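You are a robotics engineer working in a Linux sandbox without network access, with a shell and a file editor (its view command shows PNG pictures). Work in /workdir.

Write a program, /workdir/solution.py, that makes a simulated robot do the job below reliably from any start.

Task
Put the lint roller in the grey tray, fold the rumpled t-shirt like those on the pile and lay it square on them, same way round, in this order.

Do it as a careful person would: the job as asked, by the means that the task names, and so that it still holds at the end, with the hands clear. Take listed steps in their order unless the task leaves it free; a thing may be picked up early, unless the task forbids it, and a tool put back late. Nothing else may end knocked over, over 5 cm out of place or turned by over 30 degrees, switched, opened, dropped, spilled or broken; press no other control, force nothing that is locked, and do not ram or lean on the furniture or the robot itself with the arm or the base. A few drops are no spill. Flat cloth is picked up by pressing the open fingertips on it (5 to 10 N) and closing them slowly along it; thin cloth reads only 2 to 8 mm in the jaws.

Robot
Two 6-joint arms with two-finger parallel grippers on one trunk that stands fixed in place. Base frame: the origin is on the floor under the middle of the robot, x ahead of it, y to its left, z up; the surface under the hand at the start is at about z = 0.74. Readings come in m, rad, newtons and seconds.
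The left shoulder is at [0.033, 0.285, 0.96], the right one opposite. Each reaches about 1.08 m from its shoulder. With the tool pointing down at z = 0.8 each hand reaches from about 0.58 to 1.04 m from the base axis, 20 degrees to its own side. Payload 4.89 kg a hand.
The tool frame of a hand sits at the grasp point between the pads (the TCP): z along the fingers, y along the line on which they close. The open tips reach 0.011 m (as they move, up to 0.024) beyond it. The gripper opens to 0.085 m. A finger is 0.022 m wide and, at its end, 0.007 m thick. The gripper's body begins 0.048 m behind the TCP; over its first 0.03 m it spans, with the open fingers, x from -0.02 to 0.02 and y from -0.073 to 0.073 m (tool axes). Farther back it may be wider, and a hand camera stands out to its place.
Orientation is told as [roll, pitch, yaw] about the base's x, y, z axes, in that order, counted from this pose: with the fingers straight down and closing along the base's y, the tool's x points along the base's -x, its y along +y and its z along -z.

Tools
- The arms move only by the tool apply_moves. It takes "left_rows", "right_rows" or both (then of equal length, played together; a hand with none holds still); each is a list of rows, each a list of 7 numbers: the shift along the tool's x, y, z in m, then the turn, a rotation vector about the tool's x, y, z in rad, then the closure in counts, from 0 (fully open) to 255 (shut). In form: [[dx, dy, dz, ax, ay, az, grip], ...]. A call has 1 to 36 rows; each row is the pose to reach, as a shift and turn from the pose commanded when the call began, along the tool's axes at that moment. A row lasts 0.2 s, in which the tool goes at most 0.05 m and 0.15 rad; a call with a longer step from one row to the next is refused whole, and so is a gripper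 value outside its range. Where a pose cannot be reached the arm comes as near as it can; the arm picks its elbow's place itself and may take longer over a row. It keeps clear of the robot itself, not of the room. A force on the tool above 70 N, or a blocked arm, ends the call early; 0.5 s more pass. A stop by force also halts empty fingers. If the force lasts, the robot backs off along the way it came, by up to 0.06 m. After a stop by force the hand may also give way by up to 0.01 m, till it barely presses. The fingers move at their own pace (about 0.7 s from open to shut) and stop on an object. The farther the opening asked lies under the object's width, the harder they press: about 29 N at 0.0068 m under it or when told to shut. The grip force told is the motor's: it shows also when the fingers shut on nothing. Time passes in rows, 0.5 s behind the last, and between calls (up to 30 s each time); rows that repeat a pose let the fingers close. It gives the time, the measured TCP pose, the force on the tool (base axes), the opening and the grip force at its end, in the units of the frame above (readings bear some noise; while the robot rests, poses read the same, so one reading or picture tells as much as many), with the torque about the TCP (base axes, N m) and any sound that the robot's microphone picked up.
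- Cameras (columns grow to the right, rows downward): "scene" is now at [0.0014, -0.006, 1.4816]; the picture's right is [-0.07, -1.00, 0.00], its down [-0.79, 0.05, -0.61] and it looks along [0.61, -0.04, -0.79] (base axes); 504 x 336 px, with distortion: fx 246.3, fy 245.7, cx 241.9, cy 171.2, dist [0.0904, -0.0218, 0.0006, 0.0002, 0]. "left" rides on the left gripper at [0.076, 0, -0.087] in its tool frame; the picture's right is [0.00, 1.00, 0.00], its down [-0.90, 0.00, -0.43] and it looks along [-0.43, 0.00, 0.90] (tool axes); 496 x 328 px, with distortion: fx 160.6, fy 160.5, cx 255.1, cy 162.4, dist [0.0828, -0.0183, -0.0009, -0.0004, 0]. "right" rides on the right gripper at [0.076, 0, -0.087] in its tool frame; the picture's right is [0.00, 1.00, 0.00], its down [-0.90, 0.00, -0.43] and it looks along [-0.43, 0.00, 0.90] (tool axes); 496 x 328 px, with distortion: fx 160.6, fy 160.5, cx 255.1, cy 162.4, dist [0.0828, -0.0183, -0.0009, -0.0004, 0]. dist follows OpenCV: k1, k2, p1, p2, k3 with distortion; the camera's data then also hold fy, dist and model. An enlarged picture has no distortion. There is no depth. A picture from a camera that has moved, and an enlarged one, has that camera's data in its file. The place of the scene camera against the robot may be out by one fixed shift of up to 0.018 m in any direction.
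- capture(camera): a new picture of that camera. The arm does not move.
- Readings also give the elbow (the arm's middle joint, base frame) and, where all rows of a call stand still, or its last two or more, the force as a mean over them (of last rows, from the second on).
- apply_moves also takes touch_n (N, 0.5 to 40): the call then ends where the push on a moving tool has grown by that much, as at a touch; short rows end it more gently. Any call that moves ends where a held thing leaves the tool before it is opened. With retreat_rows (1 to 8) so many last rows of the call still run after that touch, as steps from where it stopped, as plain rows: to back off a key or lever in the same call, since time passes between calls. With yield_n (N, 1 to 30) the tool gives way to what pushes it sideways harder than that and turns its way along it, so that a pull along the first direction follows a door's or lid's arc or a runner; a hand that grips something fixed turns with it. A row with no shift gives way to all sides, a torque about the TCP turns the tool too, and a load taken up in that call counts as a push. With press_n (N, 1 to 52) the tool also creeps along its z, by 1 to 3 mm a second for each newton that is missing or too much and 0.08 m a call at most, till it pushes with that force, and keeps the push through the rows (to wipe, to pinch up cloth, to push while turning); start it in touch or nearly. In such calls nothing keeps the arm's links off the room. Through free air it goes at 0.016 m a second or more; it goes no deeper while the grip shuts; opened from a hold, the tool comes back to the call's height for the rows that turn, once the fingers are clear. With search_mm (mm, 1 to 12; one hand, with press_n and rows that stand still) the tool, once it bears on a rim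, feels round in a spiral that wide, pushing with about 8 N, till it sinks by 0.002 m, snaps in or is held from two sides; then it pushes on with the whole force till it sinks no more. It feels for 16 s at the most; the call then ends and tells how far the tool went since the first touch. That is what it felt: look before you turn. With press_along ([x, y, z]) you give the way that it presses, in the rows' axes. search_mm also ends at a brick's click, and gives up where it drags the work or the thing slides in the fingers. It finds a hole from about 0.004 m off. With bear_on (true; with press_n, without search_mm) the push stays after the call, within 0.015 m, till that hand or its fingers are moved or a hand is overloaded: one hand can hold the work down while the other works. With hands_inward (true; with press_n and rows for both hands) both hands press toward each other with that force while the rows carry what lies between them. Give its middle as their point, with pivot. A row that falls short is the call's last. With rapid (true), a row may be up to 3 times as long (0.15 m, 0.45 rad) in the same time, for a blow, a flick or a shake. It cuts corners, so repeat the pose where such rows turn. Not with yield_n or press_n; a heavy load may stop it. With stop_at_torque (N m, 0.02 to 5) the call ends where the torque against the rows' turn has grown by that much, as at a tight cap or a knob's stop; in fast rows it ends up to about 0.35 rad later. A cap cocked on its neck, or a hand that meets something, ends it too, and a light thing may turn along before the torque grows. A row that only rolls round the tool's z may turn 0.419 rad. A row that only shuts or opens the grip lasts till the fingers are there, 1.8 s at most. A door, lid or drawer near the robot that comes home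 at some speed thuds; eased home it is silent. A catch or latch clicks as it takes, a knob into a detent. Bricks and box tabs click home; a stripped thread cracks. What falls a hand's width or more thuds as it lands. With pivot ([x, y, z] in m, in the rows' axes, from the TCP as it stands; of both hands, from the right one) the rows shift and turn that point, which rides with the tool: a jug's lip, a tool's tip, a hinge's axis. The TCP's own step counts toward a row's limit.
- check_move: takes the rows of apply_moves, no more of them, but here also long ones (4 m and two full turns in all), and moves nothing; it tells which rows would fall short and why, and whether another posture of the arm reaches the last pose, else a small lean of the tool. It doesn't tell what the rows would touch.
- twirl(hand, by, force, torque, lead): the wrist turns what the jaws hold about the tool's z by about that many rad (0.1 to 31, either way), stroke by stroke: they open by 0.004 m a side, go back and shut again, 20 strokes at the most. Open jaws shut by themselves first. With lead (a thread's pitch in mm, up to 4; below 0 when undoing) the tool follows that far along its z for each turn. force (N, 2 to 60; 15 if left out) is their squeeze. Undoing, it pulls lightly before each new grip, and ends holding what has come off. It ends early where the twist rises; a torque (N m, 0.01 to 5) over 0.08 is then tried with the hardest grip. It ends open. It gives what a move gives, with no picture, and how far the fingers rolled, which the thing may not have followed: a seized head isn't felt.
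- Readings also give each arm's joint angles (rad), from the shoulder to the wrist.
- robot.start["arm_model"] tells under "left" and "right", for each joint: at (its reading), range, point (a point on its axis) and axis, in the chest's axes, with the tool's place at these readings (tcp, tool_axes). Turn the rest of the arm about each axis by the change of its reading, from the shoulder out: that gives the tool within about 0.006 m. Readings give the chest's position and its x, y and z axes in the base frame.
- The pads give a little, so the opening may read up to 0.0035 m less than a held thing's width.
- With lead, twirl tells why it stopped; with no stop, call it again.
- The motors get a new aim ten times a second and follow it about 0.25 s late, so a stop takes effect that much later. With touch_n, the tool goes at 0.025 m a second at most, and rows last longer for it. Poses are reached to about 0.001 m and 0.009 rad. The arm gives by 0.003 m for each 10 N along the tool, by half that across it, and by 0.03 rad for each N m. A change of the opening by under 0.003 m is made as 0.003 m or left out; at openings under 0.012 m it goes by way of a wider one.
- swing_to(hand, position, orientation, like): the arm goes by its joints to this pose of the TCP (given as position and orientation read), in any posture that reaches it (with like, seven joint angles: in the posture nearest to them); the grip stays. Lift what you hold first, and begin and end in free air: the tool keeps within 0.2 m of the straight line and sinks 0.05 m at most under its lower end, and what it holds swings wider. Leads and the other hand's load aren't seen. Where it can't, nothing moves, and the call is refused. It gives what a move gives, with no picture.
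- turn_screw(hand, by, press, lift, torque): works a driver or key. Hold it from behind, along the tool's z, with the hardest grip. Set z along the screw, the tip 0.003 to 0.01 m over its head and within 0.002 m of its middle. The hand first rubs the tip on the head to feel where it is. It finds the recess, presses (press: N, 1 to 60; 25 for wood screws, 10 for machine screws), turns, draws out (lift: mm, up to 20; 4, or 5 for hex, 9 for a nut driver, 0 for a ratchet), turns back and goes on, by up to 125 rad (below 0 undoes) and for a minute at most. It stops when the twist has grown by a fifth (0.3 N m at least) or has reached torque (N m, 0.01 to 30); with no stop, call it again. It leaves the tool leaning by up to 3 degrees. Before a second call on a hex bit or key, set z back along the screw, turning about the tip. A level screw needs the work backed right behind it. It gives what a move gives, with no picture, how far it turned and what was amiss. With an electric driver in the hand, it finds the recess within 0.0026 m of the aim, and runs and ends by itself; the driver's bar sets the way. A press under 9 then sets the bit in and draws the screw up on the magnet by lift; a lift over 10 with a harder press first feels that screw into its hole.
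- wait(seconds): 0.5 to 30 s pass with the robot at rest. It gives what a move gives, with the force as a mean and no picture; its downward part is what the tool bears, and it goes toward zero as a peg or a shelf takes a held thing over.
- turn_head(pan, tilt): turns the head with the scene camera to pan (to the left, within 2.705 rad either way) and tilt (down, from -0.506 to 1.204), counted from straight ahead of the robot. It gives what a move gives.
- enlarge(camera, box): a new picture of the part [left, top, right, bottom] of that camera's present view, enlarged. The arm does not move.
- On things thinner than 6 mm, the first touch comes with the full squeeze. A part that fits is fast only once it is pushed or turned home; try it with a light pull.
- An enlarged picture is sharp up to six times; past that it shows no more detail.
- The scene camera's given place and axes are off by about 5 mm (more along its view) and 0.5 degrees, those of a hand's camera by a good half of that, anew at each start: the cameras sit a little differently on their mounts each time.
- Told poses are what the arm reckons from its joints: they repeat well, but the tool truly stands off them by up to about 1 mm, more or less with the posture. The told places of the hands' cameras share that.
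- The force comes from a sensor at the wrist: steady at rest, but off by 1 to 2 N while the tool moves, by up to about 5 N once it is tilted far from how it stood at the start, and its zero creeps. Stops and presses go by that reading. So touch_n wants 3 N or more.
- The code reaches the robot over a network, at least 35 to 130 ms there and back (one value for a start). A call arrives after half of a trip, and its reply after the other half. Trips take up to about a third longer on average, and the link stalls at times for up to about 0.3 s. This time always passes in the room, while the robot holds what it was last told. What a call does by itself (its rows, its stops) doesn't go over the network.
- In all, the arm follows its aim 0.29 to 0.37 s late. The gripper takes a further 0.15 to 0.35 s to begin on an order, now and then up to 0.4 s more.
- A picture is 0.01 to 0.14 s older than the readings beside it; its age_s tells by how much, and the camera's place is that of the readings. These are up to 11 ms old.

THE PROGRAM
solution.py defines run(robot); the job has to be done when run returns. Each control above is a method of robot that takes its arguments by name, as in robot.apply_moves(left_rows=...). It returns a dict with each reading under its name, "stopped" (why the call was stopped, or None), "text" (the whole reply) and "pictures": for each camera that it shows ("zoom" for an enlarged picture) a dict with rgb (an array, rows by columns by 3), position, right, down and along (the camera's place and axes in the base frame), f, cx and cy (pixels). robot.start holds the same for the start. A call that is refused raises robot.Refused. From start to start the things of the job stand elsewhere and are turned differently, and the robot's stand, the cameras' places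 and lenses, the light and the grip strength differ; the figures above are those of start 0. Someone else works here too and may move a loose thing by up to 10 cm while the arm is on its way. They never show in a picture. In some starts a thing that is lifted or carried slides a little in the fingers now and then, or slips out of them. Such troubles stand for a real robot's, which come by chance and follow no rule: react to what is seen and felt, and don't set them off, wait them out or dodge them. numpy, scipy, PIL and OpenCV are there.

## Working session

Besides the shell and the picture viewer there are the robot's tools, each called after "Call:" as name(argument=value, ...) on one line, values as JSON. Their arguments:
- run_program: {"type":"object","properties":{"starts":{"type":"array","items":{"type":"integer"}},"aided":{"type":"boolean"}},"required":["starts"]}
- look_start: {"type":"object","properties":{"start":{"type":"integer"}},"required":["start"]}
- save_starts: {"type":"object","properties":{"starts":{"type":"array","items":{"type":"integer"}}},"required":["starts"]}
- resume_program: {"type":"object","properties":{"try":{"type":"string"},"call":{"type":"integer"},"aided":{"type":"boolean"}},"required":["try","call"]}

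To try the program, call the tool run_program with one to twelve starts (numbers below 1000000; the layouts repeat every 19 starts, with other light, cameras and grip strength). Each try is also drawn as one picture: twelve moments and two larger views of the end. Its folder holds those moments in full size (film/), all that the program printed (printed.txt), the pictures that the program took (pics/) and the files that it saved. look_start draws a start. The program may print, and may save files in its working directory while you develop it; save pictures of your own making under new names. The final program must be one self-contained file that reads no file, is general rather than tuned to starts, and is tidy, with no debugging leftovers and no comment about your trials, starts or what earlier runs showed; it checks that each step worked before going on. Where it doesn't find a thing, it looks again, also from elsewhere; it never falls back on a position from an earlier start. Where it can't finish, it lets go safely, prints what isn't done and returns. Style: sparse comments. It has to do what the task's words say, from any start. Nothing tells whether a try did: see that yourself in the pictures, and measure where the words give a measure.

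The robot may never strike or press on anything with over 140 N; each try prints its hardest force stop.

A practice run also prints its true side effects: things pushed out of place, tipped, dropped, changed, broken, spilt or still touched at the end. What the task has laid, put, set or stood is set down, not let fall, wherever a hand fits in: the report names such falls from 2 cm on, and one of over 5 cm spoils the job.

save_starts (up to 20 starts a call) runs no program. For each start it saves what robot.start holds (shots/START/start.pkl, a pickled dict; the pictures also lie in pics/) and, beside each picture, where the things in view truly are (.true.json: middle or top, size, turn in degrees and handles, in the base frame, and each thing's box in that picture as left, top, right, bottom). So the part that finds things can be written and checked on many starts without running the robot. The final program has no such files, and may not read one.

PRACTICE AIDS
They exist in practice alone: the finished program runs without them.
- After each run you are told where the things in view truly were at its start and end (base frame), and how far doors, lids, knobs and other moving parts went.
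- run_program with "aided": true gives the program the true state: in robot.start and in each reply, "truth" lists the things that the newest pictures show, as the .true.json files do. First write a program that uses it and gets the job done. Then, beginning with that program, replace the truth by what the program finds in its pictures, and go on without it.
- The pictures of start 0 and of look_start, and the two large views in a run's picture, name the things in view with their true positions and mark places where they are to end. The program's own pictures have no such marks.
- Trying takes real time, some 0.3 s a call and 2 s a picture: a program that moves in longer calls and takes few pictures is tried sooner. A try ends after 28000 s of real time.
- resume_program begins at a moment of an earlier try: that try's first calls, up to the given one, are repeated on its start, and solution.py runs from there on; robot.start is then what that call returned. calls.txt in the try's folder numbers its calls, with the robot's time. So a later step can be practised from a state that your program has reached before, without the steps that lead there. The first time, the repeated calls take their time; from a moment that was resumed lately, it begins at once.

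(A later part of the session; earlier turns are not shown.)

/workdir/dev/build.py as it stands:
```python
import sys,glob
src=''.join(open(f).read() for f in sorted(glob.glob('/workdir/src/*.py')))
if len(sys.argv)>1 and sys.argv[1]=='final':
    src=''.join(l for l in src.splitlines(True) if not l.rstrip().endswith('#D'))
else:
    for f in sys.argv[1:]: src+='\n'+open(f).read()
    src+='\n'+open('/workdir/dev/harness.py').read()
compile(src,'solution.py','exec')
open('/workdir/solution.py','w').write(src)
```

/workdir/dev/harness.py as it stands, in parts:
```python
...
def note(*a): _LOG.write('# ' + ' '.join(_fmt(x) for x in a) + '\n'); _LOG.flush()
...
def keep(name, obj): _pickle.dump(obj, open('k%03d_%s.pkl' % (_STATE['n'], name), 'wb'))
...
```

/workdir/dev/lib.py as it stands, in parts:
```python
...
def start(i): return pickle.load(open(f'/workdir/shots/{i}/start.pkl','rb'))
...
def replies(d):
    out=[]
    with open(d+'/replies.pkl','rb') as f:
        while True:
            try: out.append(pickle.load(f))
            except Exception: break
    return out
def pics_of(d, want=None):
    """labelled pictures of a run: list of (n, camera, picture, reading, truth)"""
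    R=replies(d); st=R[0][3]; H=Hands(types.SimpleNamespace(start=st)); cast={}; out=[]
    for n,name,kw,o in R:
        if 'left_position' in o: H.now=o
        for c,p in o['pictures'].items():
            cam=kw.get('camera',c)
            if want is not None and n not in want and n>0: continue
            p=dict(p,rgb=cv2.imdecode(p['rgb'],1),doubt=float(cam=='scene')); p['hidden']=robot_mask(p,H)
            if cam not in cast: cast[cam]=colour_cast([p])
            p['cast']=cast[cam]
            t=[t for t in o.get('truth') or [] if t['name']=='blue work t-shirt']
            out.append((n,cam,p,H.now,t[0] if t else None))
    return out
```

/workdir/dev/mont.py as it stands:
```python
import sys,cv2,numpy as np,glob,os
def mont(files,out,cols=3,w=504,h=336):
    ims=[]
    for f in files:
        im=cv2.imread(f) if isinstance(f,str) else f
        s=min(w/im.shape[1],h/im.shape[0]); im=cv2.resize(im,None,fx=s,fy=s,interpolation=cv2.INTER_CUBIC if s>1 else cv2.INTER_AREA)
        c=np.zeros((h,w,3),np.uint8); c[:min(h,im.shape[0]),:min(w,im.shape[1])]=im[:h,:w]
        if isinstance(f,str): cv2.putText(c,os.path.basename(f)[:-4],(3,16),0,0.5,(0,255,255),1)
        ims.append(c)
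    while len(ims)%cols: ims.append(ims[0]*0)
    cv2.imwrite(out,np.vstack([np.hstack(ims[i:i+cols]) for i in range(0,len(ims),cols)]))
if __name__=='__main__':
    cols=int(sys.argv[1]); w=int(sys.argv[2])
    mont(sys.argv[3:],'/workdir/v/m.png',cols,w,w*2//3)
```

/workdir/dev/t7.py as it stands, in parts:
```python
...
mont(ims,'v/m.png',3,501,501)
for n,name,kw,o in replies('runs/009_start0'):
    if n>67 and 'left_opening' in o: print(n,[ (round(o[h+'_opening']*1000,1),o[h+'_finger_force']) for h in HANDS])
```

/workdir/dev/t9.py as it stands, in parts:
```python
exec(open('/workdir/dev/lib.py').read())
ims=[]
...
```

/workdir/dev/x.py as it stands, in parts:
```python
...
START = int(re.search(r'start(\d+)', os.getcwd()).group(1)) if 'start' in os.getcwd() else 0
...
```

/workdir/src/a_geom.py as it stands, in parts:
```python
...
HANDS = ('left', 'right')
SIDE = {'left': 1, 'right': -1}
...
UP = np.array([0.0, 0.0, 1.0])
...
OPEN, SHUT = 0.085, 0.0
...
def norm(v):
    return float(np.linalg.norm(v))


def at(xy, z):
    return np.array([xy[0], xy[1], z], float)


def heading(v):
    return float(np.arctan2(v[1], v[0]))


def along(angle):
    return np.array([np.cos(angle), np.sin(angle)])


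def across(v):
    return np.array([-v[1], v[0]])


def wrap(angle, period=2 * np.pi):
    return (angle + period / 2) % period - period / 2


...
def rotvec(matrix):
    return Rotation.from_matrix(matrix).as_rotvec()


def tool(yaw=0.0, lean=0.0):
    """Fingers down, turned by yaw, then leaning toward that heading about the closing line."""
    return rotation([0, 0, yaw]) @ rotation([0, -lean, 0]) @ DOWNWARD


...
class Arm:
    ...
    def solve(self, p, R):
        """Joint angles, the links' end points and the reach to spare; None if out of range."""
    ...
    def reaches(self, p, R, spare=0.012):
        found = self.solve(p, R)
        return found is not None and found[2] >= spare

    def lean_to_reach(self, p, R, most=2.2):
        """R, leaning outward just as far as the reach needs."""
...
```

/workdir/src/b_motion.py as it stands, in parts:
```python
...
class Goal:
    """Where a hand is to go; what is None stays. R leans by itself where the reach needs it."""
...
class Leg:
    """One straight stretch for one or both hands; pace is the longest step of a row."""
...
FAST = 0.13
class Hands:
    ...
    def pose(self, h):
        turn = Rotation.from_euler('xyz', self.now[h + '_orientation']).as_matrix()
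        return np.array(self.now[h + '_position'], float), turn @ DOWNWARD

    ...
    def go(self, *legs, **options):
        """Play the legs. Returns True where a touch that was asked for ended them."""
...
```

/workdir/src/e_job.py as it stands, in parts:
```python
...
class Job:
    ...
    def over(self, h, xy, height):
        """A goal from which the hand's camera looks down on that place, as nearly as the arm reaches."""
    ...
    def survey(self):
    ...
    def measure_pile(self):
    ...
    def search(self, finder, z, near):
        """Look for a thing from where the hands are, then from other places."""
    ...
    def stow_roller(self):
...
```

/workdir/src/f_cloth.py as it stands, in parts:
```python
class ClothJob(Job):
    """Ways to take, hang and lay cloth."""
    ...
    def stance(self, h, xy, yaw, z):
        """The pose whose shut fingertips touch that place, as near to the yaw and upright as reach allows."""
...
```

View /workdir/v/m.png

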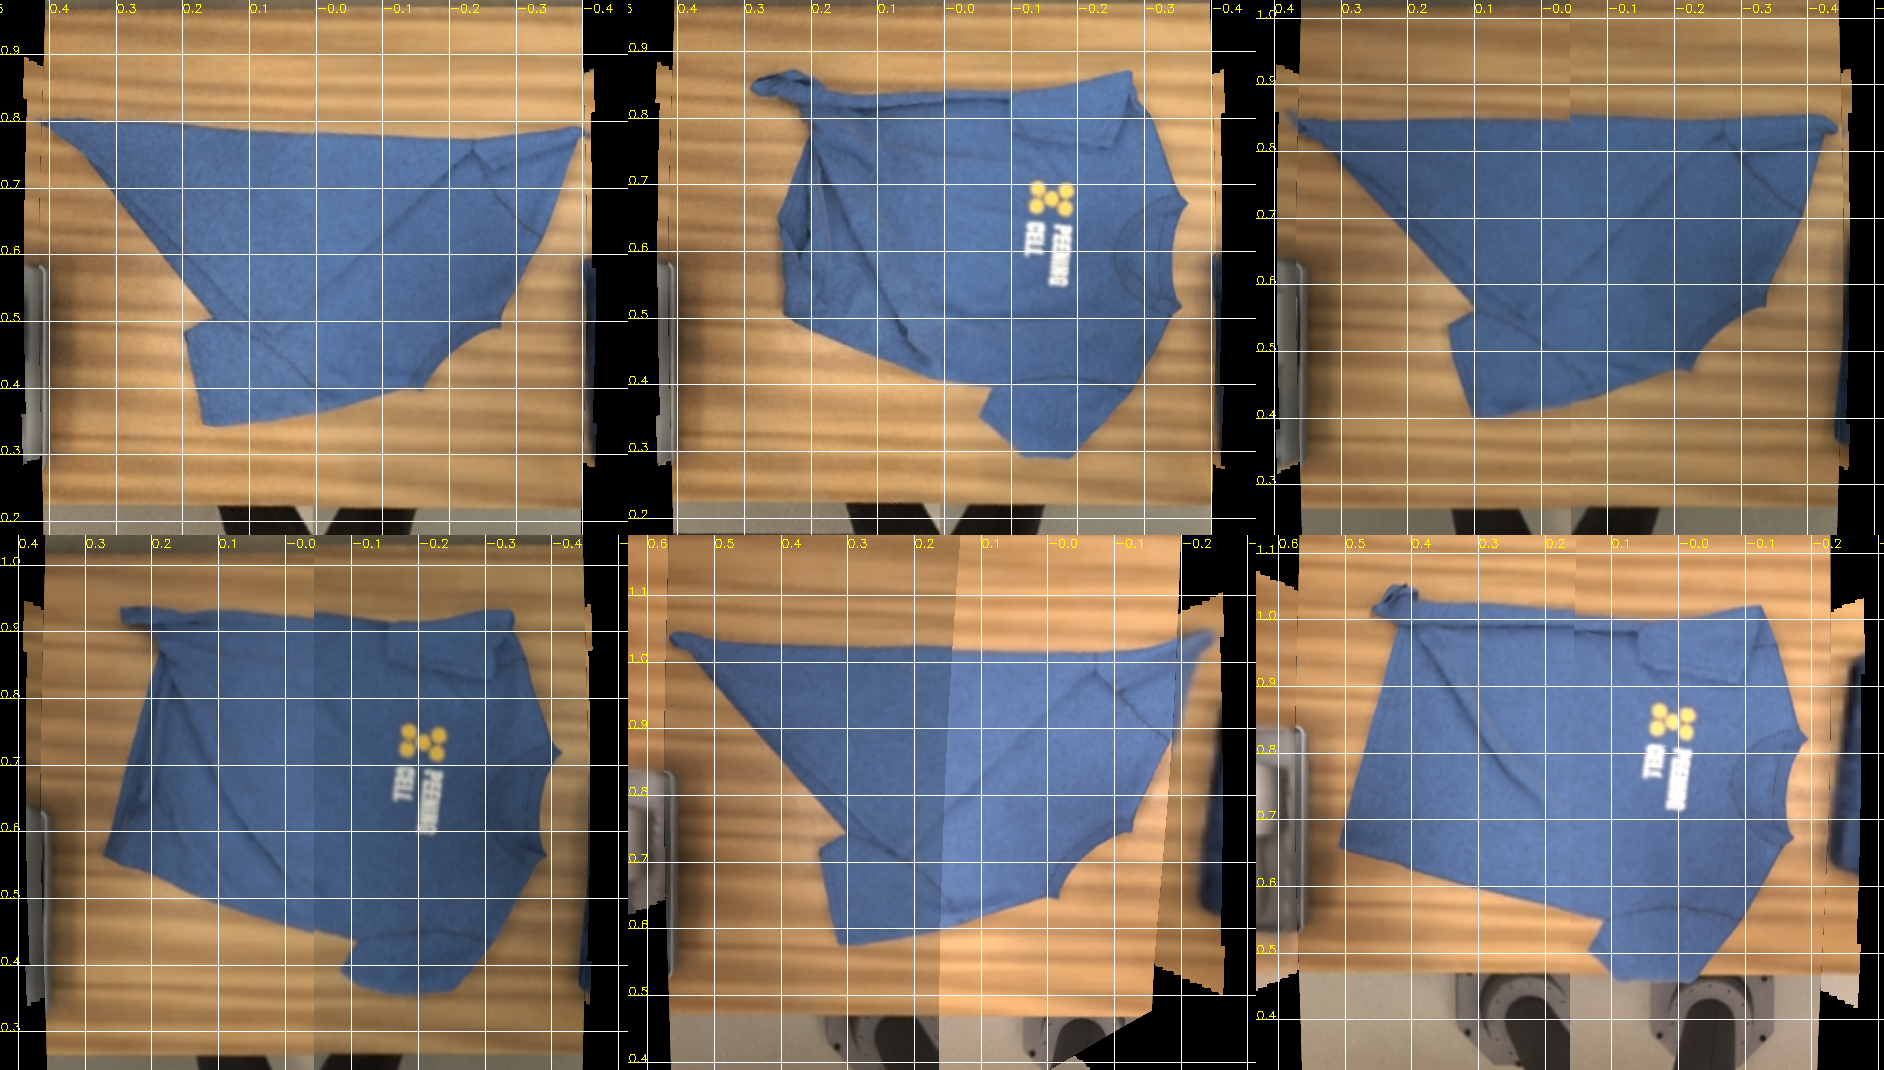

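```bash
cd /workdir && grep -B4 CRASH runs/011_start9/log.txt | cut -c1-220; cat > dev/t10.py <<'E'
exec(open('/workdir/dev/lib.py').read())
def pts(chain):
    return np.concatenate([np.linspace(a,b,12) for a,b in zip(chain,chain[1:])])
def clr(H,P):
    c={h:H.arm[h].solve(*P[h]) for h in HANDS}
    if any(v is None for v in c.values()): return None
    D=np.linalg.norm(pts(c['left'][1])[:,None]-pts(c['right'][1]),axis=2); i,j=np.unravel_index(D.argmin(),D.shape)
    return round(D.min(),3),i//12,j//12
for d in ('runs/011_start9','runs/011_start15','runs/011_start6','runs/009_start0'):
    R=replies(d); H=Hands(types.SimpleNamespace(start=R[0][3])); out=[]
    for n,name,kw,o in R:
        if 'left_position' in o:
            H.now=o; c=clr(H,{h:H.pose(h) for h in HANDS})
            if c: out.append((c,n))
    print(d,sorted(out)[:4])
H=Hands(types.SimpleNamespace(start=start(0)))
print(H.arm['left'].upper,H.arm['left'].fore,H.arm['left'].offset,H.arm['left'].hand,H.arm['left'].wrist,H.arm['left'].base)
J=ClothJob.__new__(ClothJob); J.hands=H
for name,near,mid in (('1',.57,-.15),('0',.32,-.07),('6',.22,0),('14',.47,-.05),('3',.37,.05),('15',.47,.16),('2',.42,.39),('9',.37,.45)):
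  for s in (1,-1):
    a,b=('left','right')[::s]; out=[]
    x0=max(near+.04,.45)
    for tag,g in (('AS',{a:((min(near+.52,1.0),mid+s*.39),J.INWARD[a]),b:((min(near+.52,1.0)-.41,mid),0)}),('G2',{a:((x0+.26,mid+s*.025),0),b:((x0+.02,mid+s*.025),0)})):
        try:
            P={h:J.stance(h,np.array(xy),yaw,0.74) for h,(xy,yaw) in g.items()}
            out.append((tag,[clr(H,{h:(p+dz*UP,R) for h,(p,R) in P.items()}) for dz in (0,.08)],[round(np.arccos(-R[2,2]),2) for p,R in P.values()],[round(heading(R[:2,1])-np.pi/2,2) for p,R in P.values()]))
        except Trouble as e: out.append((tag,str(e)))
    print(name,s,str(out).replace('np.float64','').replace('np.int64','').replace('(','').replace(')',''))
E
python3 dev/t10.py | sed 's/np.float64//g; s/np.int64//g'
```

```text
# truth [[0.890 0.861 0.746] [0.593 0.526 0.749] [0.916 0.063 0.761] [0.436 0.570 0.745]] [0.586 0.223 0.742] 0.660 0.766
# pair [0.895 0.869] [0.442 0.530]
77 apply4 r1112 t127.1 L[0.828 0.782 0.937] F[0.1 -0.6 0.2] o58.4 R[0.499 0.453 0.924] F[-0.5 -1.1 -0.5] o59.2 
   !! left hand out of reach, approached as far as the arm can: row 3 (row 3: the arm would meet the other arm; short by 0.017 m and 0.017 rad)
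# CRASH Traceback (most recent call last):
runs/011_start9 [(((0.131), (0), (4)), 77), (((0.33), (0), (3)), 44), (((0.334), (0), (5)), 62), (((0.342), (0), (3)), 31)]
runs/011_start15 [(((0.192), (0), (4)), 74), (((0.193), (0), (4)), 73), (((0.194), (0), (4)), 75), (((0.194), (0), (4)), 76)]
runs/011_start6 [(((0.278), (0), (4)), 81), (((0.293), (0), (4)), 75), (((0.295), (0), (4)), 80), (((0.303), (0), (4)), 77)]
runs/009_start0 [(((0.091), (3), (5)), 90), (((0.105), (3), (4)), 88), (((0.105), (3), (4)), 89), (((0.106), (3), (4)), 87)]
0.42502882188390756 0.3919822552373211 0.13401828999999996 0.24206481 0.09998960999999996 [0.0601 0.42   0.9601]
1 1 ['AS', [0.482, 0, 4, 0.481, 0, 4], [0.5, 0.0], [-1.26, 0.0], 'G2', [0.076, 3, 5, 0.076, 3, 5], [0.4, 0.0], [0.0, 0.0]]
1 -1 ['AS', [0.233, 4, 0, 0.231, 4, 0], [0.45, 0.0], [-4.39, 0.0], 'G2', [0.142, 4, 3, 0.142, 4, 3], [0.0, 0.0], [0.0, 0.0]]
0 1 ['AS', [0.409, 0, 4, 0.397, 0, 4], [0.0, 0.0], [-1.57, 0.0], 'G2', [0.156, 3, 4, 0.156, 3, 4], [0.0, 0.0], [0.0, 0.0]]
0 -1 ['AS', [0.32, 4, 0, 0.306, 4, 0], [0.0, 0.0], [1.57, 0.0], 'G2', [0.146, 4, 3, 0.146, 4, 3], [0.0, 0.0], [0.0, 0.0]]
6 1 ['AS', [0.344, 0, 4, 0.336, 0, 4], [0.0, 0.0], [-1.57, 0.0], 'G2', [0.151, 3, 4, 0.151, 3, 4], [0.0, 0.0], [0.0, 0.0]]
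6 -1 ['AS', [0.344, 4, 0, 0.336, 4, 0], [0.0, 0.0], [1.57, 0.0], 'G2', [0.151, 4, 3, 0.151, 4, 3], [0.0, 0.0], [0.0, 0.0]]
14 1 ['AS', [0.438, 0, 4, 0.435, 0, 4], [0.6, 0.0], [-1.41, 0.0], 'G2', [0.153, 3, 4, 0.153, 3, 4], [0.0, 0.0], [0.0, 0.0]]
14 -1 ['AS', [0.297, 4, 0, 0.293, 4, 0], [0.3, 0.0], [-4.37, 0.0], 'G2', [0.147, 4, 3, 0.147, 4, 3], [0.0, 0.0], [0.0, 0.0]]
3 1 ['AS', [0.336, 0, 4, 0.322, 0, 4], [0.0, 0.0], [-1.57, 0.0], 'G2', [0.148, 3, 4, 0.148, 3, 4], [0.0, 0.0], [0.0, 0.0]]
3 -1 ['AS', [0.394, 4, 0, 0.381, 4, 0], [0.0, 0.0], [1.57, 0.0], 'G2', [0.155, 4, 3, 0.155, 4, 3], [0.0, 0.0], [0.0, 0.0]]
15 1 ['AS', [0.211, 0, 4, 0.211, 0, 5], [0.55, 0.0], [-1.73, 0.0], 'G2', [0.142, 3, 4, 0.142, 3, 4], [0.0, 0.0], [0.0, 0.0]]
15 -1 ['AS', [0.495, 4, 0, 0.495, 5, 0], [0.6, 0.0], [1.42, 0.0], 'G2', [0.161, 4, 3, 0.161, 4, 3], [0.0, 0.0], [0.0, 0.0]]
2 1 ['AS', [0.051, 0, 4, 0.049, 0, 5], [0.6, 0.3], [-1.57, 0.0], 'G2', [0.171, 2, 4, 0.15, 2, 4], [0.0, 0.3], [0.0, 0.0]]
2 -1 ['AS', [0.562, 0, 0, 0.561, 0, 0], [0.6, 0.0], [1.45, 0.0], 'G2', [0.112, 5, 4, 0.112, 5, 4], [0.65, 0.0], [0.39, 0.0]]
9 1 ['AS', [0.051, 0, 4, 0.019, 0, 4], [0.25, 0.5], [-1.57, 0.12], 'G2', [0.182, 0, 3, 0.151, 0, 3], [0.0, 0.6], [0.0, 0.25]]
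9 -1 ['AS', [0.547, 0, 0, 0.546, 0, 0], [0.5, 0.0], [1.57, 0.0], 'G2', 'the right hand cannot reach [0.71 0.42]']
```

```bash
cd /workdir && cat > dev/e8.py <<'E'
def run(robot):
    job = Job(robot); H = job.hands
    rng = np.random.default_rng(START); out = []
    while len(out) < 120:
        c = np.array([rng.uniform(0.5, 0.8), rng.uniform(-0.2, 0.45)]); z = rng.choice([0.8, 0.8, 1.1])
        ang = rng.uniform(-1.9, 1.9); d = rng.uniform(0.1, 0.3) if rng.random() < 0.6 else rng.uniform(0.3, 0.55)
        P = {}
        for h in HANDS:
            p = at(c + SIDE[h] * d / 2 * across(along(ang)), z)
            R = H.arm[h].lean_to_reach(p, tool(wrap(ang + np.pi / 2, np.pi) if rng.random() < 0.5 else ang - np.pi / 2 * np.sign(ang), rng.uniform(-0.1, 0.4)), 0.6)
            P[h] = (p, R)
        if any(R is None for p, R in P.values()): continue
        poses = {h: [(p + (0, SIDE[h] * 0.3 * (1 - u), 0), R) for u in np.linspace(0, 1, 31)] for h, (p, R) in P.items()}
        if not all(H.arm[h].reaches(p, R) for h in HANDS for p, R in poses[h]): continue
        call = {h + '_rows': [[*map(float, H.R[h].T @ (p - H.p[h])), *map(float, rotvec(H.R[h].T @ R)), 100.0] for p, R in poses[h]] for h in HANDS}
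        try: text = robot._r.check_move(**call)['text']
        except Exception as e: text = 'REFUSED ' + str(e)
        out.append((poses, text))
    keep('checks', out)
    job.survey(); job.measure_pile()
    for k in range(3):
        try: job.stow_roller(); break
        except Trouble as e:
            note('trouble', e)
            job.go(Leg({h: Goal(at(H.p[h], 1.1), opening=OPEN) for h in HANDS}))
            job.go(Leg(left=job.over('left', (job.table[0] + .27, job.table[3] - 0.4), 0.42), right=job.over('right', (job.table[0] + .3, job.table[2] + 0.35), 0.42), pace=FAST))
E
python3 dev/build.py dev/x.py dev/e8.py
```

```text
(no output)
```

Call:
run_program(starts=[3,14,7,12,4,10], aided=true)

```text
start 3: the program ran to its end; ended at 38 s after 141 calls; force stops 0; side effects: none; picture: runs/012_start3/film.png
truly, at the start (base frame, m): lint roller middle [0.685, -0.221, 0.766], turned 8.0 degrees; grey tray top [0.585, 0.35, 0.744], turned 0.0 degrees; blue work t-shirt middle [0.539, 0.032, 0.781], its own corners (two of the hem, then the upper outer ends) [[0.415, 0.104, 0.742], [0.543, 0.05, 0.741], [0.439, -0.025, 0.743], [0.488, 0.124, 0.741]], the middle of its top edge [0.674, -0.006, 0.749], 13% lying open; grey tray middle [0.585, 0.35, 0.755], turned 0.0 degrees; folded blue t-shirt middle [0.652, -0.481, 0.769], turned -95.0 degrees
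truly, at the end (base frame, m): lint roller middle [0.626, -0.138, 0.766], turned -52.0 degrees; grey tray top [0.585, 0.35, 0.744], turned 0.0 degrees; blue work t-shirt middle [0.539, 0.033, 0.781], its own corners (two of the hem, then the upper outer ends) [[0.415, 0.104, 0.742], [0.543, 0.05, 0.741], [0.438, -0.025, 0.743], [0.488, 0.124, 0.741]], the middle of its top edge [0.674, -0.006, 0.749], 13% lying open; folded blue t-shirt middle [0.652, -0.481, 0.769], turned -95.0 degrees; grey tray middle [0.585, 0.35, 0.755], turned 0.0 degrees; folded blue t-shirt middle [0.668, -0.484, 0.749], turned -98.0 degrees

start 14: the program ran to its end; ended at 35 s after 141 calls; force stops 0; side effects: none; picture: runs/012_start14/film.png
truly, at the start (base frame, m): lint roller middle [0.844, -0.266, 0.766], turned -15.0 degrees; grey tray top [0.685, 0.25, 0.744], turned 0.0 degrees; blue work t-shirt middle [0.636, -0.054, 0.781], its own corners (two of the hem, then the upper outer ends) [[0.496, -0.023, 0.742], [0.634, -0.035, 0.741], [0.558, -0.139, 0.743], [0.559, 0.018, 0.741]], the middle of its top edge [0.776, -0.049, 0.749], 13% lying open; grey tray middle [0.685, 0.25, 0.755], turned 0.0 degrees; folded blue t-shirt middle [0.699, -0.605, 0.769], turned -88.0 degrees; folded blue t-shirt middle [0.716, -0.599, 0.749], turned -90.0 degrees
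truly, at the end (base frame, m): lint roller middle [0.689, 0.245, 0.77], turned 0.0 degrees; grey tray top [0.685, 0.25, 0.744], turned 0.0 degrees; blue work t-shirt middle [0.636, -0.054, 0.781], its own corners (two of the hem, then the upper outer ends) [[0.496, -0.023, 0.742], [0.634, -0.035, 0.741], [0.558, -0.139, 0.743], [0.559, 0.018, 0.741]], the middle of its top edge [0.776, -0.049, 0.749], 13% lying open

start 7: the program ran to its end; ended at 37 s after 141 calls; force stops 0; side effects: none; picture: runs/012_start7/film.png
truly, at the start (base frame, m): lint roller middle [0.594, -0.213, 0.766], turned -22.0 degrees; grey tray top [0.585, 0.35, 0.744], turned 0.0 degrees; blue work t-shirt middle [0.568, 0.07, 0.781], its own corners (two of the hem, then the upper outer ends) [[0.441, 0.136, 0.742], [0.571, 0.088, 0.741], [0.47, 0.009, 0.743], [0.513, 0.16, 0.741]], the middle of its top edge [0.705, 0.038, 0.749], 13% lying open; grey tray middle [0.585, 0.35, 0.755], turned 0.0 degrees; folded blue t-shirt middle [0.679, -0.485, 0.769], turned -80.0 degrees; folded blue t-shirt middle [0.693, -0.469, 0.749], turned -83.0 degrees
truly, at the end (base frame, m): lint roller middle [0.572, 0.342, 0.77], turned 0.0 degrees; grey tray top [0.585, 0.35, 0.744], turned 0.0 degrees; blue work t-shirt middle [0.568, 0.07, 0.781], its own corners (two of the hem, then the upper outer ends) [[0.441, 0.136, 0.742], [0.571, 0.088, 0.741], [0.47, 0.009, 0.743], [0.513, 0.16, 0.741]], the middle of its top edge [0.705, 0.038, 0.749], 13% lying open; grey tray middle [0.585, 0.35, 0.755], turned 0.0 degrees; folded blue t-shirt middle [0.679, -0.485, 0.769], turned -80.0 degrees

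start 12: the program ran to its end; ended at 43 s after 141 calls; force stops 0; side effects: none; picture: runs/012_start12/film.png
truly, at the start (base frame, m): lint roller middle [0.744, -0.318, 0.766], turned -8.0 degrees; grey tray top [0.585, 0.25, 0.744], turned 0.0 degrees; blue work t-shirt middle [0.529, -0.064, 0.781], its own corners (two of the hem, then the upper outer ends) [[0.399, -0.004, 0.742], [0.532, -0.045, 0.741], [0.434, -0.13, 0.743], [0.47, 0.023, 0.741]], the middle of its top edge [0.667, -0.089, 0.749], 13% lying open; grey tray middle [0.585, 0.25, 0.755], turned 0.0 degrees; folded blue t-shirt middle [0.656, -0.59, 0.769], turned -88.0 degrees; folded blue t-shirt middle [0.673, -0.584, 0.749], turned -91.0 degrees
truly, at the end (base frame, m): lint roller middle [0.579, 0.244, 0.77], turned 0.0 degrees; grey tray top [0.585, 0.25, 0.744], turned 0.0 degrees; blue work t-shirt middle [0.529, -0.064, 0.781], its own corners (two of the hem, then the upper outer ends) [[0.399, -0.004, 0.742], [0.532, -0.045, 0.741], [0.434, -0.13, 0.743], [0.47, 0.023, 0.741]], the middle of its top edge [0.667, -0.089, 0.749], 13% lying open; folded blue t-shirt middle [0.656, -0.59, 0.769], turned -88.0 degrees; folded blue t-shirt middle [0.673, -0.584, 0.749], turned -91.0 degrees

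start 4: the program ran to its end; ended at 19 s after 125 calls; force stops 1, the hardest at 70 N; side effects: none; picture: runs/012_start4/film.png
truly, at the start (base frame, m): lint roller middle [0.682, -0.288, 0.766], turned -171.0 degrees; grey tray top [0.535, 0.3, 0.744], turned 0.0 degrees; blue work t-shirt middle [0.546, -0.004, 0.781], its own corners (two of the hem, then the upper outer ends) [[0.41, 0.042, 0.742], [0.546, 0.015, 0.741], [0.459, -0.08, 0.743], [0.477, 0.076, 0.741]], the middle of its top edge [0.686, -0.014, 0.749], 13% lying open; grey tray middle [0.535, 0.3, 0.755], turned 0.0 degrees; folded blue t-shirt middle [0.551, -0.543, 0.769], turned -84.0 degrees; folded blue t-shirt middle [0.566, -0.531, 0.749], turned -86.0 degrees
truly, at the end (base frame, m): lint roller middle [0.682, -0.288, 0.766], turned -171.0 degrees; grey tray top [0.535, 0.3, 0.744], turned 0.0 degrees; blue work t-shirt middle [0.546, -0.004, 0.781], its own corners (two of the hem, then the upper outer ends) [[0.41, 0.042, 0.742], [0.546, 0.015, 0.741], [0.459, -0.08, 0.743], [0.477, 0.076, 0.741]], the middle of its top edge [0.686, -0.014, 0.749], 13% lying open; folded blue t-shirt middle [0.551, -0.543, 0.769], turned -84.0 degrees; folded blue t-shirt middle [0.566, -0.531, 0.749], turned -86.0 degrees; grey tray middle [0.535, 0.3, 0.755], turned 0.0 degrees

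start 10: the program ran to its end; ended at 20 s after 125 calls; force stops 1, the hardest at 70 N; side effects: none; picture: runs/012_start10/film.png
truly, at the start (base frame, m): lint roller middle [0.508, -0.277, 0.766], turned 20.0 degrees; grey tray top [0.535, 0.3, 0.744], turned 0.0 degrees; blue work t-shirt middle [0.503, 0.024, 0.781], its own corners (two of the hem, then the upper outer ends) [[0.36, 0.024, 0.742], [0.497, 0.042, 0.741], [0.445, -0.076, 0.743], [0.413, 0.078, 0.741]], the middle of its top edge [0.639, 0.059, 0.749], 13% lying open; grey tray middle [0.535, 0.3, 0.755], turned 0.0 degrees
truly, at the end (base frame, m): lint roller middle [0.508, -0.277, 0.766], turned 20.0 degrees; grey tray top [0.535, 0.3, 0.744], turned 0.0 degrees; blue work t-shirt middle [0.503, 0.024, 0.781], its own corners (two of the hem, then the upper outer ends) [[0.36, 0.024, 0.742], [0.497, 0.042, 0.741], [0.445, -0.076, 0.743], [0.413, 0.078, 0.741]], the middle of its top edge [0.639, 0.059, 0.749], 13% lying open; folded blue t-shirt middle [0.572, -0.536, 0.769], turned -88.0 degrees; grey tray middle [0.535, 0.3, 0.755], turned 0.0 degrees; folded blue t-shirt middle [0.589, -0.53, 0.749], turned -91.0 degrees
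```

```bash
cd /workdir && for s in 3 14 7 4 10; do echo == $s; grep -v '^  *File\|^    [a-z_ ]\|Traceback' runs/012_start$s/log.txt | cut -c1-220 | grep -v '^$' | tail -n 22 | grep -v "^[0-9]* apply.*F.*o8[45]\.. *$"; done; python3 - <<'E'
import pickle,glob
o=pickle.load(open(glob.glob('/workdir/runs/012_start3/k*checks.pkl')[0],'rb'))
for p,t in o[:6]: print(t[:400]); print('--')
E
```

```text
== 3
4 apply5 r59 t12.2 L[0.530 0.467 0.780] F[-0.6 -0.3 -0.2] o0.0 R[0.546 -0.464 0.825] F[0.1 -0.3 0.4] o0.0 
5 apply17 r62 t14.4 L[0.530 0.467 0.763] F[0.3 0.4 1.2] o0.0 stopped in row 8 (left hand): the force on the tool changed by as much as was asked; the commanded p
# felt left 0.740 1.400
6 apply17 r65 t17.0 R[0.545 -0.464 0.802] F[-0.3 -0.2 1.3] o0.0 stopped in row 10 (right hand): the force on the tool changed by as much as was asked; the commanded
# felt right 0.779 0.800
7 apply2 r68 t18.1 L[0.530 0.467 0.890] F[-0.6 0.4 0.3] o0.0 R[0.546 -0.464 0.935] F[-0.7 0.4 0.4] o0.0 
# pile [0.641 -0.474] 0.336 0.273 -5.264 0.779 True
# roller [0.689 -0.214] 8.599 None
15 apply5 r79 t24.4 L[0.723 -0.208 0.762] F[0.0 1.1 -0.8] o86.0 
16 apply1 r94 t26.1 L[0.724 -0.208 0.766] F[0.0 1.4 -0.2] o0.0 
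# roller gap 0.000
17 apply5 r97 t27.9 L[0.724 -0.208 0.966] F[0.7 0.9 0.2] o0.0 
18 apply16 r101 t31.8 L[0.615 0.347 0.782] F[0.1 0.8 0.8] o0.0 
19 apply5 r103 t33.6 L[0.615 0.347 0.770] F[-0.1 -0.1 0.0] o0.0 
20 apply5 r106 t36.1 L[0.615 0.347 0.919] F[0.1 0.6 0.4] o64.8 
# end real 107.9 cpu 1.655
== 14
4 apply5 r59 t9.3 L[0.643 0.363 0.779] F[0.0 -0.5 0.7] o0.0 R[0.618 -0.609 0.826] F[0.2 -0.7 0.1] o0.0 
5 apply17 r61 t11.4 L[0.644 0.363 0.764] F[-0.2 -0.3 1.8] o0.0 stopped in row 8 (left hand): the force on the tool changed by as much as was asked; the commanded p
# felt left 0.741 1.100
6 apply17 r65 t14.0 R[0.618 -0.609 0.802] F[-0.1 -0.4 1.2] o0.0 stopped in row 10 (right hand): the force on the tool changed by as much as was asked; the commanded
# felt right 0.778 0.400
7 apply2 r68 t15.2 L[0.644 0.363 0.890] F[-0.2 -0.6 0.1] o0.0 R[0.618 -0.608 0.935] F[0.0 -1.1 -0.1] o0.0 
# pile [0.691 -0.607] 0.336 0.272 1.876 0.778 True
# roller [0.850 -0.270] -14.81 None
16 apply1 r80 t22.5 R[0.884 -0.279 0.766] F[0.0 -1.3 0.3] o51.2 
# roller gap 0.051
17 apply5 r83 t24.2 R[0.884 -0.279 0.966] F[-0.3 -1.2 -2.2] o51.2 
18 apply16 r89 t28.0 R[0.729 0.244 0.782] F[-1.0 -1.5 -1.6] o51.2 
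19 apply5 r91 t29.3 R[0.729 0.244 0.778] F[-0.1 -0.6 -0.3] o51.2 stopped in row 4 (right hand): the force on the tool changed by as much as was asked; the commanded 
20 apply4 r93 t31.2 R[0.728 0.244 0.920] F[-0.5 -0.9 -1.3] o64.4 
21 apply9 r96 t34.5 R[0.451 -0.650 1.145] F[0.0 -0.2 0.1] o83.1 
# end real 96.05 cpu 1.650
== 7
4 apply5 r59 t10.6 L[0.534 0.462 0.780] F[0.0 -0.2 0.3] o0.0 R[0.572 -0.503 0.825] F[0.1 -0.7 0.0] o0.0 
5 apply17 r62 t12.7 L[0.534 0.462 0.764] F[-0.1 0.2 0.5] o0.0 stopped in row 8 (left hand): the force on the tool changed by as much as was asked; the commanded p
# felt left 0.740 0.200
6 apply17 r66 t15.3 R[0.572 -0.503 0.802] F[-0.5 -1.1 1.3] o0.0 stopped in row 10 (right hand): the force on the tool changed by as much as was asked; the commanded
# felt right 0.779 1.500
7 apply2 r69 t16.6 L[0.534 0.463 0.890] F[0.1 -0.2 -0.1] o0.0 R[0.571 -0.503 0.935] F[0.0 -1.8 -0.9] o0.0 
# pile [0.666 -0.487] 0.341 0.277 9.091 0.779 True
# roller [0.592 -0.210] -22.13 [[0.605 -0.218] -22.79 0.226 0.053]
16 apply1 r84 t25.8 L[0.637 -0.232 0.766] F[0.6 -1.1 0.6] o50.8 
# roller gap 0.051
17 apply5 r87 t27.5 L[0.638 -0.232 0.965] F[0.2 1.0 -0.9] o50.8 
18 apply16 r92 t31.5 L[0.619 0.343 0.783] F[0.3 0.4 -1.1] o50.8 
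19 apply5 r95 t33.2 L[0.620 0.343 0.770] F[0.2 -0.1 -1.0] o50.8 
20 apply5 r97 t35.5 L[0.619 0.343 0.920] F[0.2 0.0 0.1] o64.0 
# end real 98.59 cpu 1.594
== 4
4 apply5 r64 t16.7 L[0.483 0.420 0.780] F[0.1 0.1 0.2] o0.0 R[0.460 -0.555 0.825] F[0.3 0.9 0.6] o0.0 
5 apply17 r67 t18.9 L[0.484 0.420 0.764] F[0.2 0.2 0.2] o0.0 stopped in row 8 (left hand): the force on the tool passed its limit at 70 N (the readings are from 
<run_path>.Trouble: stopped in row 8 (left hand): the force on the tool passed its limit at 70 N (the readings are from after the stop); the commanded pose is now the measured one
# end real 67.36 cpu 1.418
== 10
4 apply5 r66 t18.3 L[0.480 0.414 0.780] F[0.3 0.2 0.0] o0.0 R[0.472 -0.538 0.826] F[1.1 -0.4 0.1] o0.0 
5 apply17 r69 t20.4 L[0.480 0.414 0.764] F[-0.4 0.0 2.0] o0.0 stopped in row 8 (left hand): the force on the tool passed its limit at 70 N (the readings are from 
<run_path>.Trouble: stopped in row 8 (left hand): the force on the tool passed its limit at 70 N (the readings are from after the stop); the commanded pose is now the measured one
# end real 68.87 cpu 1.450
every row is in reach
--
every row is in reach
--
every row is in reach
--
every row is in reach
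--
every row is in reach
--
every row is in reach
--
```

```bash
cd /workdir && cat > dev/t11.py <<'E'
exec(open('/workdir/dev/lib.py').read())
import re,collections
def pts(chain): return np.concatenate([np.linspace(a,b,12) for a,b in zip(chain,chain[1:])])
cnt=collections.Counter(); ok=[]; bad=[]
for d in sorted(glob.glob('runs/012_*')):
    H=Hands(types.SimpleNamespace(start=replies(d)[0][3]))
    for poses,t in pickle.load(open(glob.glob(d+'/k*checks.pkl')[0],'rb')):
        cnt[re.sub(r'[\d.]+','#',t)[:200]]+=1
        def D(k):
            c=[pts(H.arm[h].solve(*poses[h][k])[1]) for h in HANDS]
            return np.linalg.norm(c[0][:,None]-c[1],axis=2).reshape(6,12,6,12).min((1,3))
        if t.startswith('every'): ok.append(np.min([D(k) for k in range(0,31,3)],0))
        else: bad.append((t,[D(k) for k in range(31)]))
for k,v in cnt.most_common(6): print(v,k)
print(bad[0][0])
m=np.min(ok,0); print(np.round(np.minimum(m,m.T),3))
pickle.dump((ok,bad),open('/tmp/chk.pkl','wb'))
E
python3 dev/t11.py
```

```text
669 every row is in reach
19 left hand would fall short: row #, #, # (row #: the arm would meet the other arm; short by # m and # rad; another posture of the arm reaches the last pose)
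right hand would fall short: row #, # (row #
10 left hand would fall short: row # (row #: the arm would meet the other arm; short by # m and # rad; another posture of the arm reaches the last pose)
6 left hand would fall short: row #, # (row #: the arm would meet the other arm; short by # m and # rad; another posture of the arm reaches the last pose)
right hand would fall short: row #, # (row #: t
5 left hand would fall short: row #, # (row #: the arm would meet the other arm; short by # m and # rad; another posture of the arm reaches the last pose)
right hand would fall short: row # (row #: the 
2 left hand would fall short: row # (row #: the arm would meet the other arm; short by # m and # rad; another posture of the arm reaches the last pose)
right hand would fall short: row #, # (row #: the 
left hand would fall short: row 29, 30, 31 (row 29: the arm would meet the other arm; short by 0.004 m and 0.0 rad; another posture of the arm reaches the last pose)
right hand would fall short: row 30, 31 (row 30: the arm would meet the other arm; short by 0.01 m and 0.0 rad; another posture of the arm reaches the last pose)
[[0.313 0.313 0.132 0.018 0.006 0.019]
 [0.313 0.326 0.134 0.075 0.026 0.026]
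 [0.132 0.134 0.232 0.117 0.079 0.079]
 [0.018 0.075 0.117 0.102 0.018 0.01 ]
 [0.006 0.026 0.079 0.018 0.018 0.01 ]
 [0.019 0.026 0.079 0.01  0.01  0.026]]
```

```bash
cd /workdir && python3 - <<'E'
import pickle,numpy as np,re
ok,bad=pickle.load(open('/tmp/chk.pkl','rb'))
print(np.histogram([d.min() for d in ok],[0,.02,.04,.06,.08,.1,.12,.15,.2,1]))
for t,D in bad:
    r=int(re.search(r'row (\d+)',t).group(1))-1; d=D[r]; i,j=np.unravel_index(d.argmin(),d.shape)
    print(r,round(d.min(),3),(int(i),int(j)),end=' | ')
E
```

```text
(array([  5,   5,  15,  17,  34,  58,  85, 137, 313]), array([0.  , 0.02, 0.04, 0.06, 0.08, 0.1 , 0.12, 0.15, 0.2 , 1.  ]))
28 0.099 (4, 3) | 27 0.078 (5, 3) | 20 0.146 (0, 4) | 27 0.075 (3, 5) | 28 0.094 (3, 5) | 30 0.081 (4, 5) | 1 0.342 (0, 0) | 8 0.374 (0, 0) | 30 0.082 (4, 4) | 28 0.08 (5, 3) | 26 0.077 (3, 5) | 28 0.099 (4, 3) | 18 0.147 (0, 4) | 30 0.076 (4, 5) | 28 0.101 (3, 5) | 29 0.1 (5, 3) | 18 0.15 (0, 4) | 30 0.092 (4, 4) | 30 0.071 (5, 4) | 29 0.082 (3, 5) | 28 0.073 (5, 4) | 27 0.078 (5, 4) | 30 0.069 (3, 5) | 30 0.078 (3, 5) | 29 0.076 (4, 3) | 29 0.084 (3, 4) | 30 0.167 (0, 5) | 28 0.076 (5, 4) | 30 0.091 (3, 5) | 28 0.083 (4, 4) | 28 0.09 (3, 5) | 30 0.12 (0, 4) | 23 0.102 (0, 4) | 30 0.077 (5, 3) | 12 0.116 (0, 5) | 29 0.074 (5, 4) | 26 0.099 (3, 5) | 24 0.151 (4, 0) | 26 0.119 (5, 0) | 30 0.084 (4, 5) | 8 0.358 (0, 0) | 19 0.144 (0, 4) | 29 0.067 (4, 5) | 28 0.076 (5, 4) | 29 0.08 (4, 4) | 30 0.094 (3, 5) | 30 0.126 (0, 4) | 18 0.112 (0, 4) | 25 0.125 (0, 4) | 28 0.099 (4, 3) | 27 0.075 (5, 4) | 
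```

```bash
cd /workdir && sed -n 12,40p runs/011_start0/log.txt | cut -c1-170; python3 dev/mont.py 4 470 runs/011_start0/pics/01[3-9]*.png runs/011_start0/pics/02[0-9]*.png runs/011_start0/film/0[3-6]*.png; ls runs/009_start0/*.png; ls runs | grep 009
```

```text
15 apply5 r29 t15.1 R[0.658 -0.347 0.766] F[0.3 0.1 0.5] o85.2 
16 apply1 r33 t17.4 R[0.658 -0.346 0.766] F[-0.7 -0.7 0.2] o52.8 
# roller gap 0.053
17 apply5 r37 t19.2 R[0.657 -0.346 0.966] F[0.6 -0.1 -1.1] o52.8 
18 apply16 r44 t23.1 R[0.501 0.194 0.782] F[0.2 -0.5 -0.5] o52.8 
19 apply5 r47 t25.2 R[0.501 0.194 0.771] F[-0.2 1.0 0.3] o52.8 stopped in row 5 (right hand): the force on the tool changed by as much as was asked; the commanded 
20 apply5 r50 t27.3 R[0.501 0.194 0.919] F[-0.4 -0.5 0.4] o64.8 
21 apply9 r54 t30.1 R[0.449 -0.699 1.141] F[0.0 -0.2 -0.4] o85.2 
22 apply3 r56 t31.4 L[0.556 0.195 1.040] F[0.4 -0.3 0.1] o85.2 
# tray [0.557 0.188] 0.339 0.146 1.219
25 apply2 r60 t33.5 L[0.555 0.256 0.855] F[-0.5 0.0 0.5] o30.4 
26 apply4 r64 t36.1 L[0.555 0.256 0.776] F[-0.7 0.2 0.7] o4.0 
# tray gap 0.004
27 apply13 r71 t40.0 L[0.555 0.426 0.896] F[0.0 0.3 -0.1] o30.0 
# gap -0.439 0.298 table [0.340 1.108 -0.850 0.446]
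28 apply6 r74 t42.0 L[0.539 0.099 1.159] F[0.3 0.3 -0.1] o85.2 R[0.538 -0.241 1.157] F[0.5 -0.1 0.2] o85.2 
# tip [0.634 -0.118] [[0.360 -0.061 0.742] [0.496 -0.086 0.741] [0.410 -0.182 0.743] [0.426 -0.026 0.741]]
31 apply6 r79 t44.4 R[0.450 -0.700 1.140] F[-0.1 -0.5 0.4] o85.2 
32 apply6 r82 t46.4 L[0.616 -0.116 0.932] F[0.2 -0.1 0.1] o50.0 
33 apply6 r110 t48.4 L[0.616 -0.117 0.767] F[-2.2 -0.7 15.4] o52.0 
34 apply5 r209 t51.2 L[0.617 -0.117 0.772] F[0.9 -0.7 10.8] o13.6 
# pinch {left:[[0.616 -0.117] 12 13.6 8.300 10.8]}
35 apply3 r269 t53.3 L[0.616 -0.116 0.817] F[0.1 -0.1 0.1] o11.2 
# hold {left:[11.2 0.200]}
# CRASH Traceback (most recent call last):
  File "solution.py", line 998, in run
    try: _run(Proxy(robot))
         ~~~~^^^^^^^^^^^^^^
  File "solution.py", line 908, in run
runs/009_start0/d003_survey.png
runs/009_start0/d010_pile.png
runs/009_start0/d082_strip.png
runs/009_start0/d084_strip_left.png
runs/009_start0/d086_strip_right.png
runs/009_start0/d099_end.png
runs/009_start0/d101_package.png
runs/009_start0/film.png
009_start0
```

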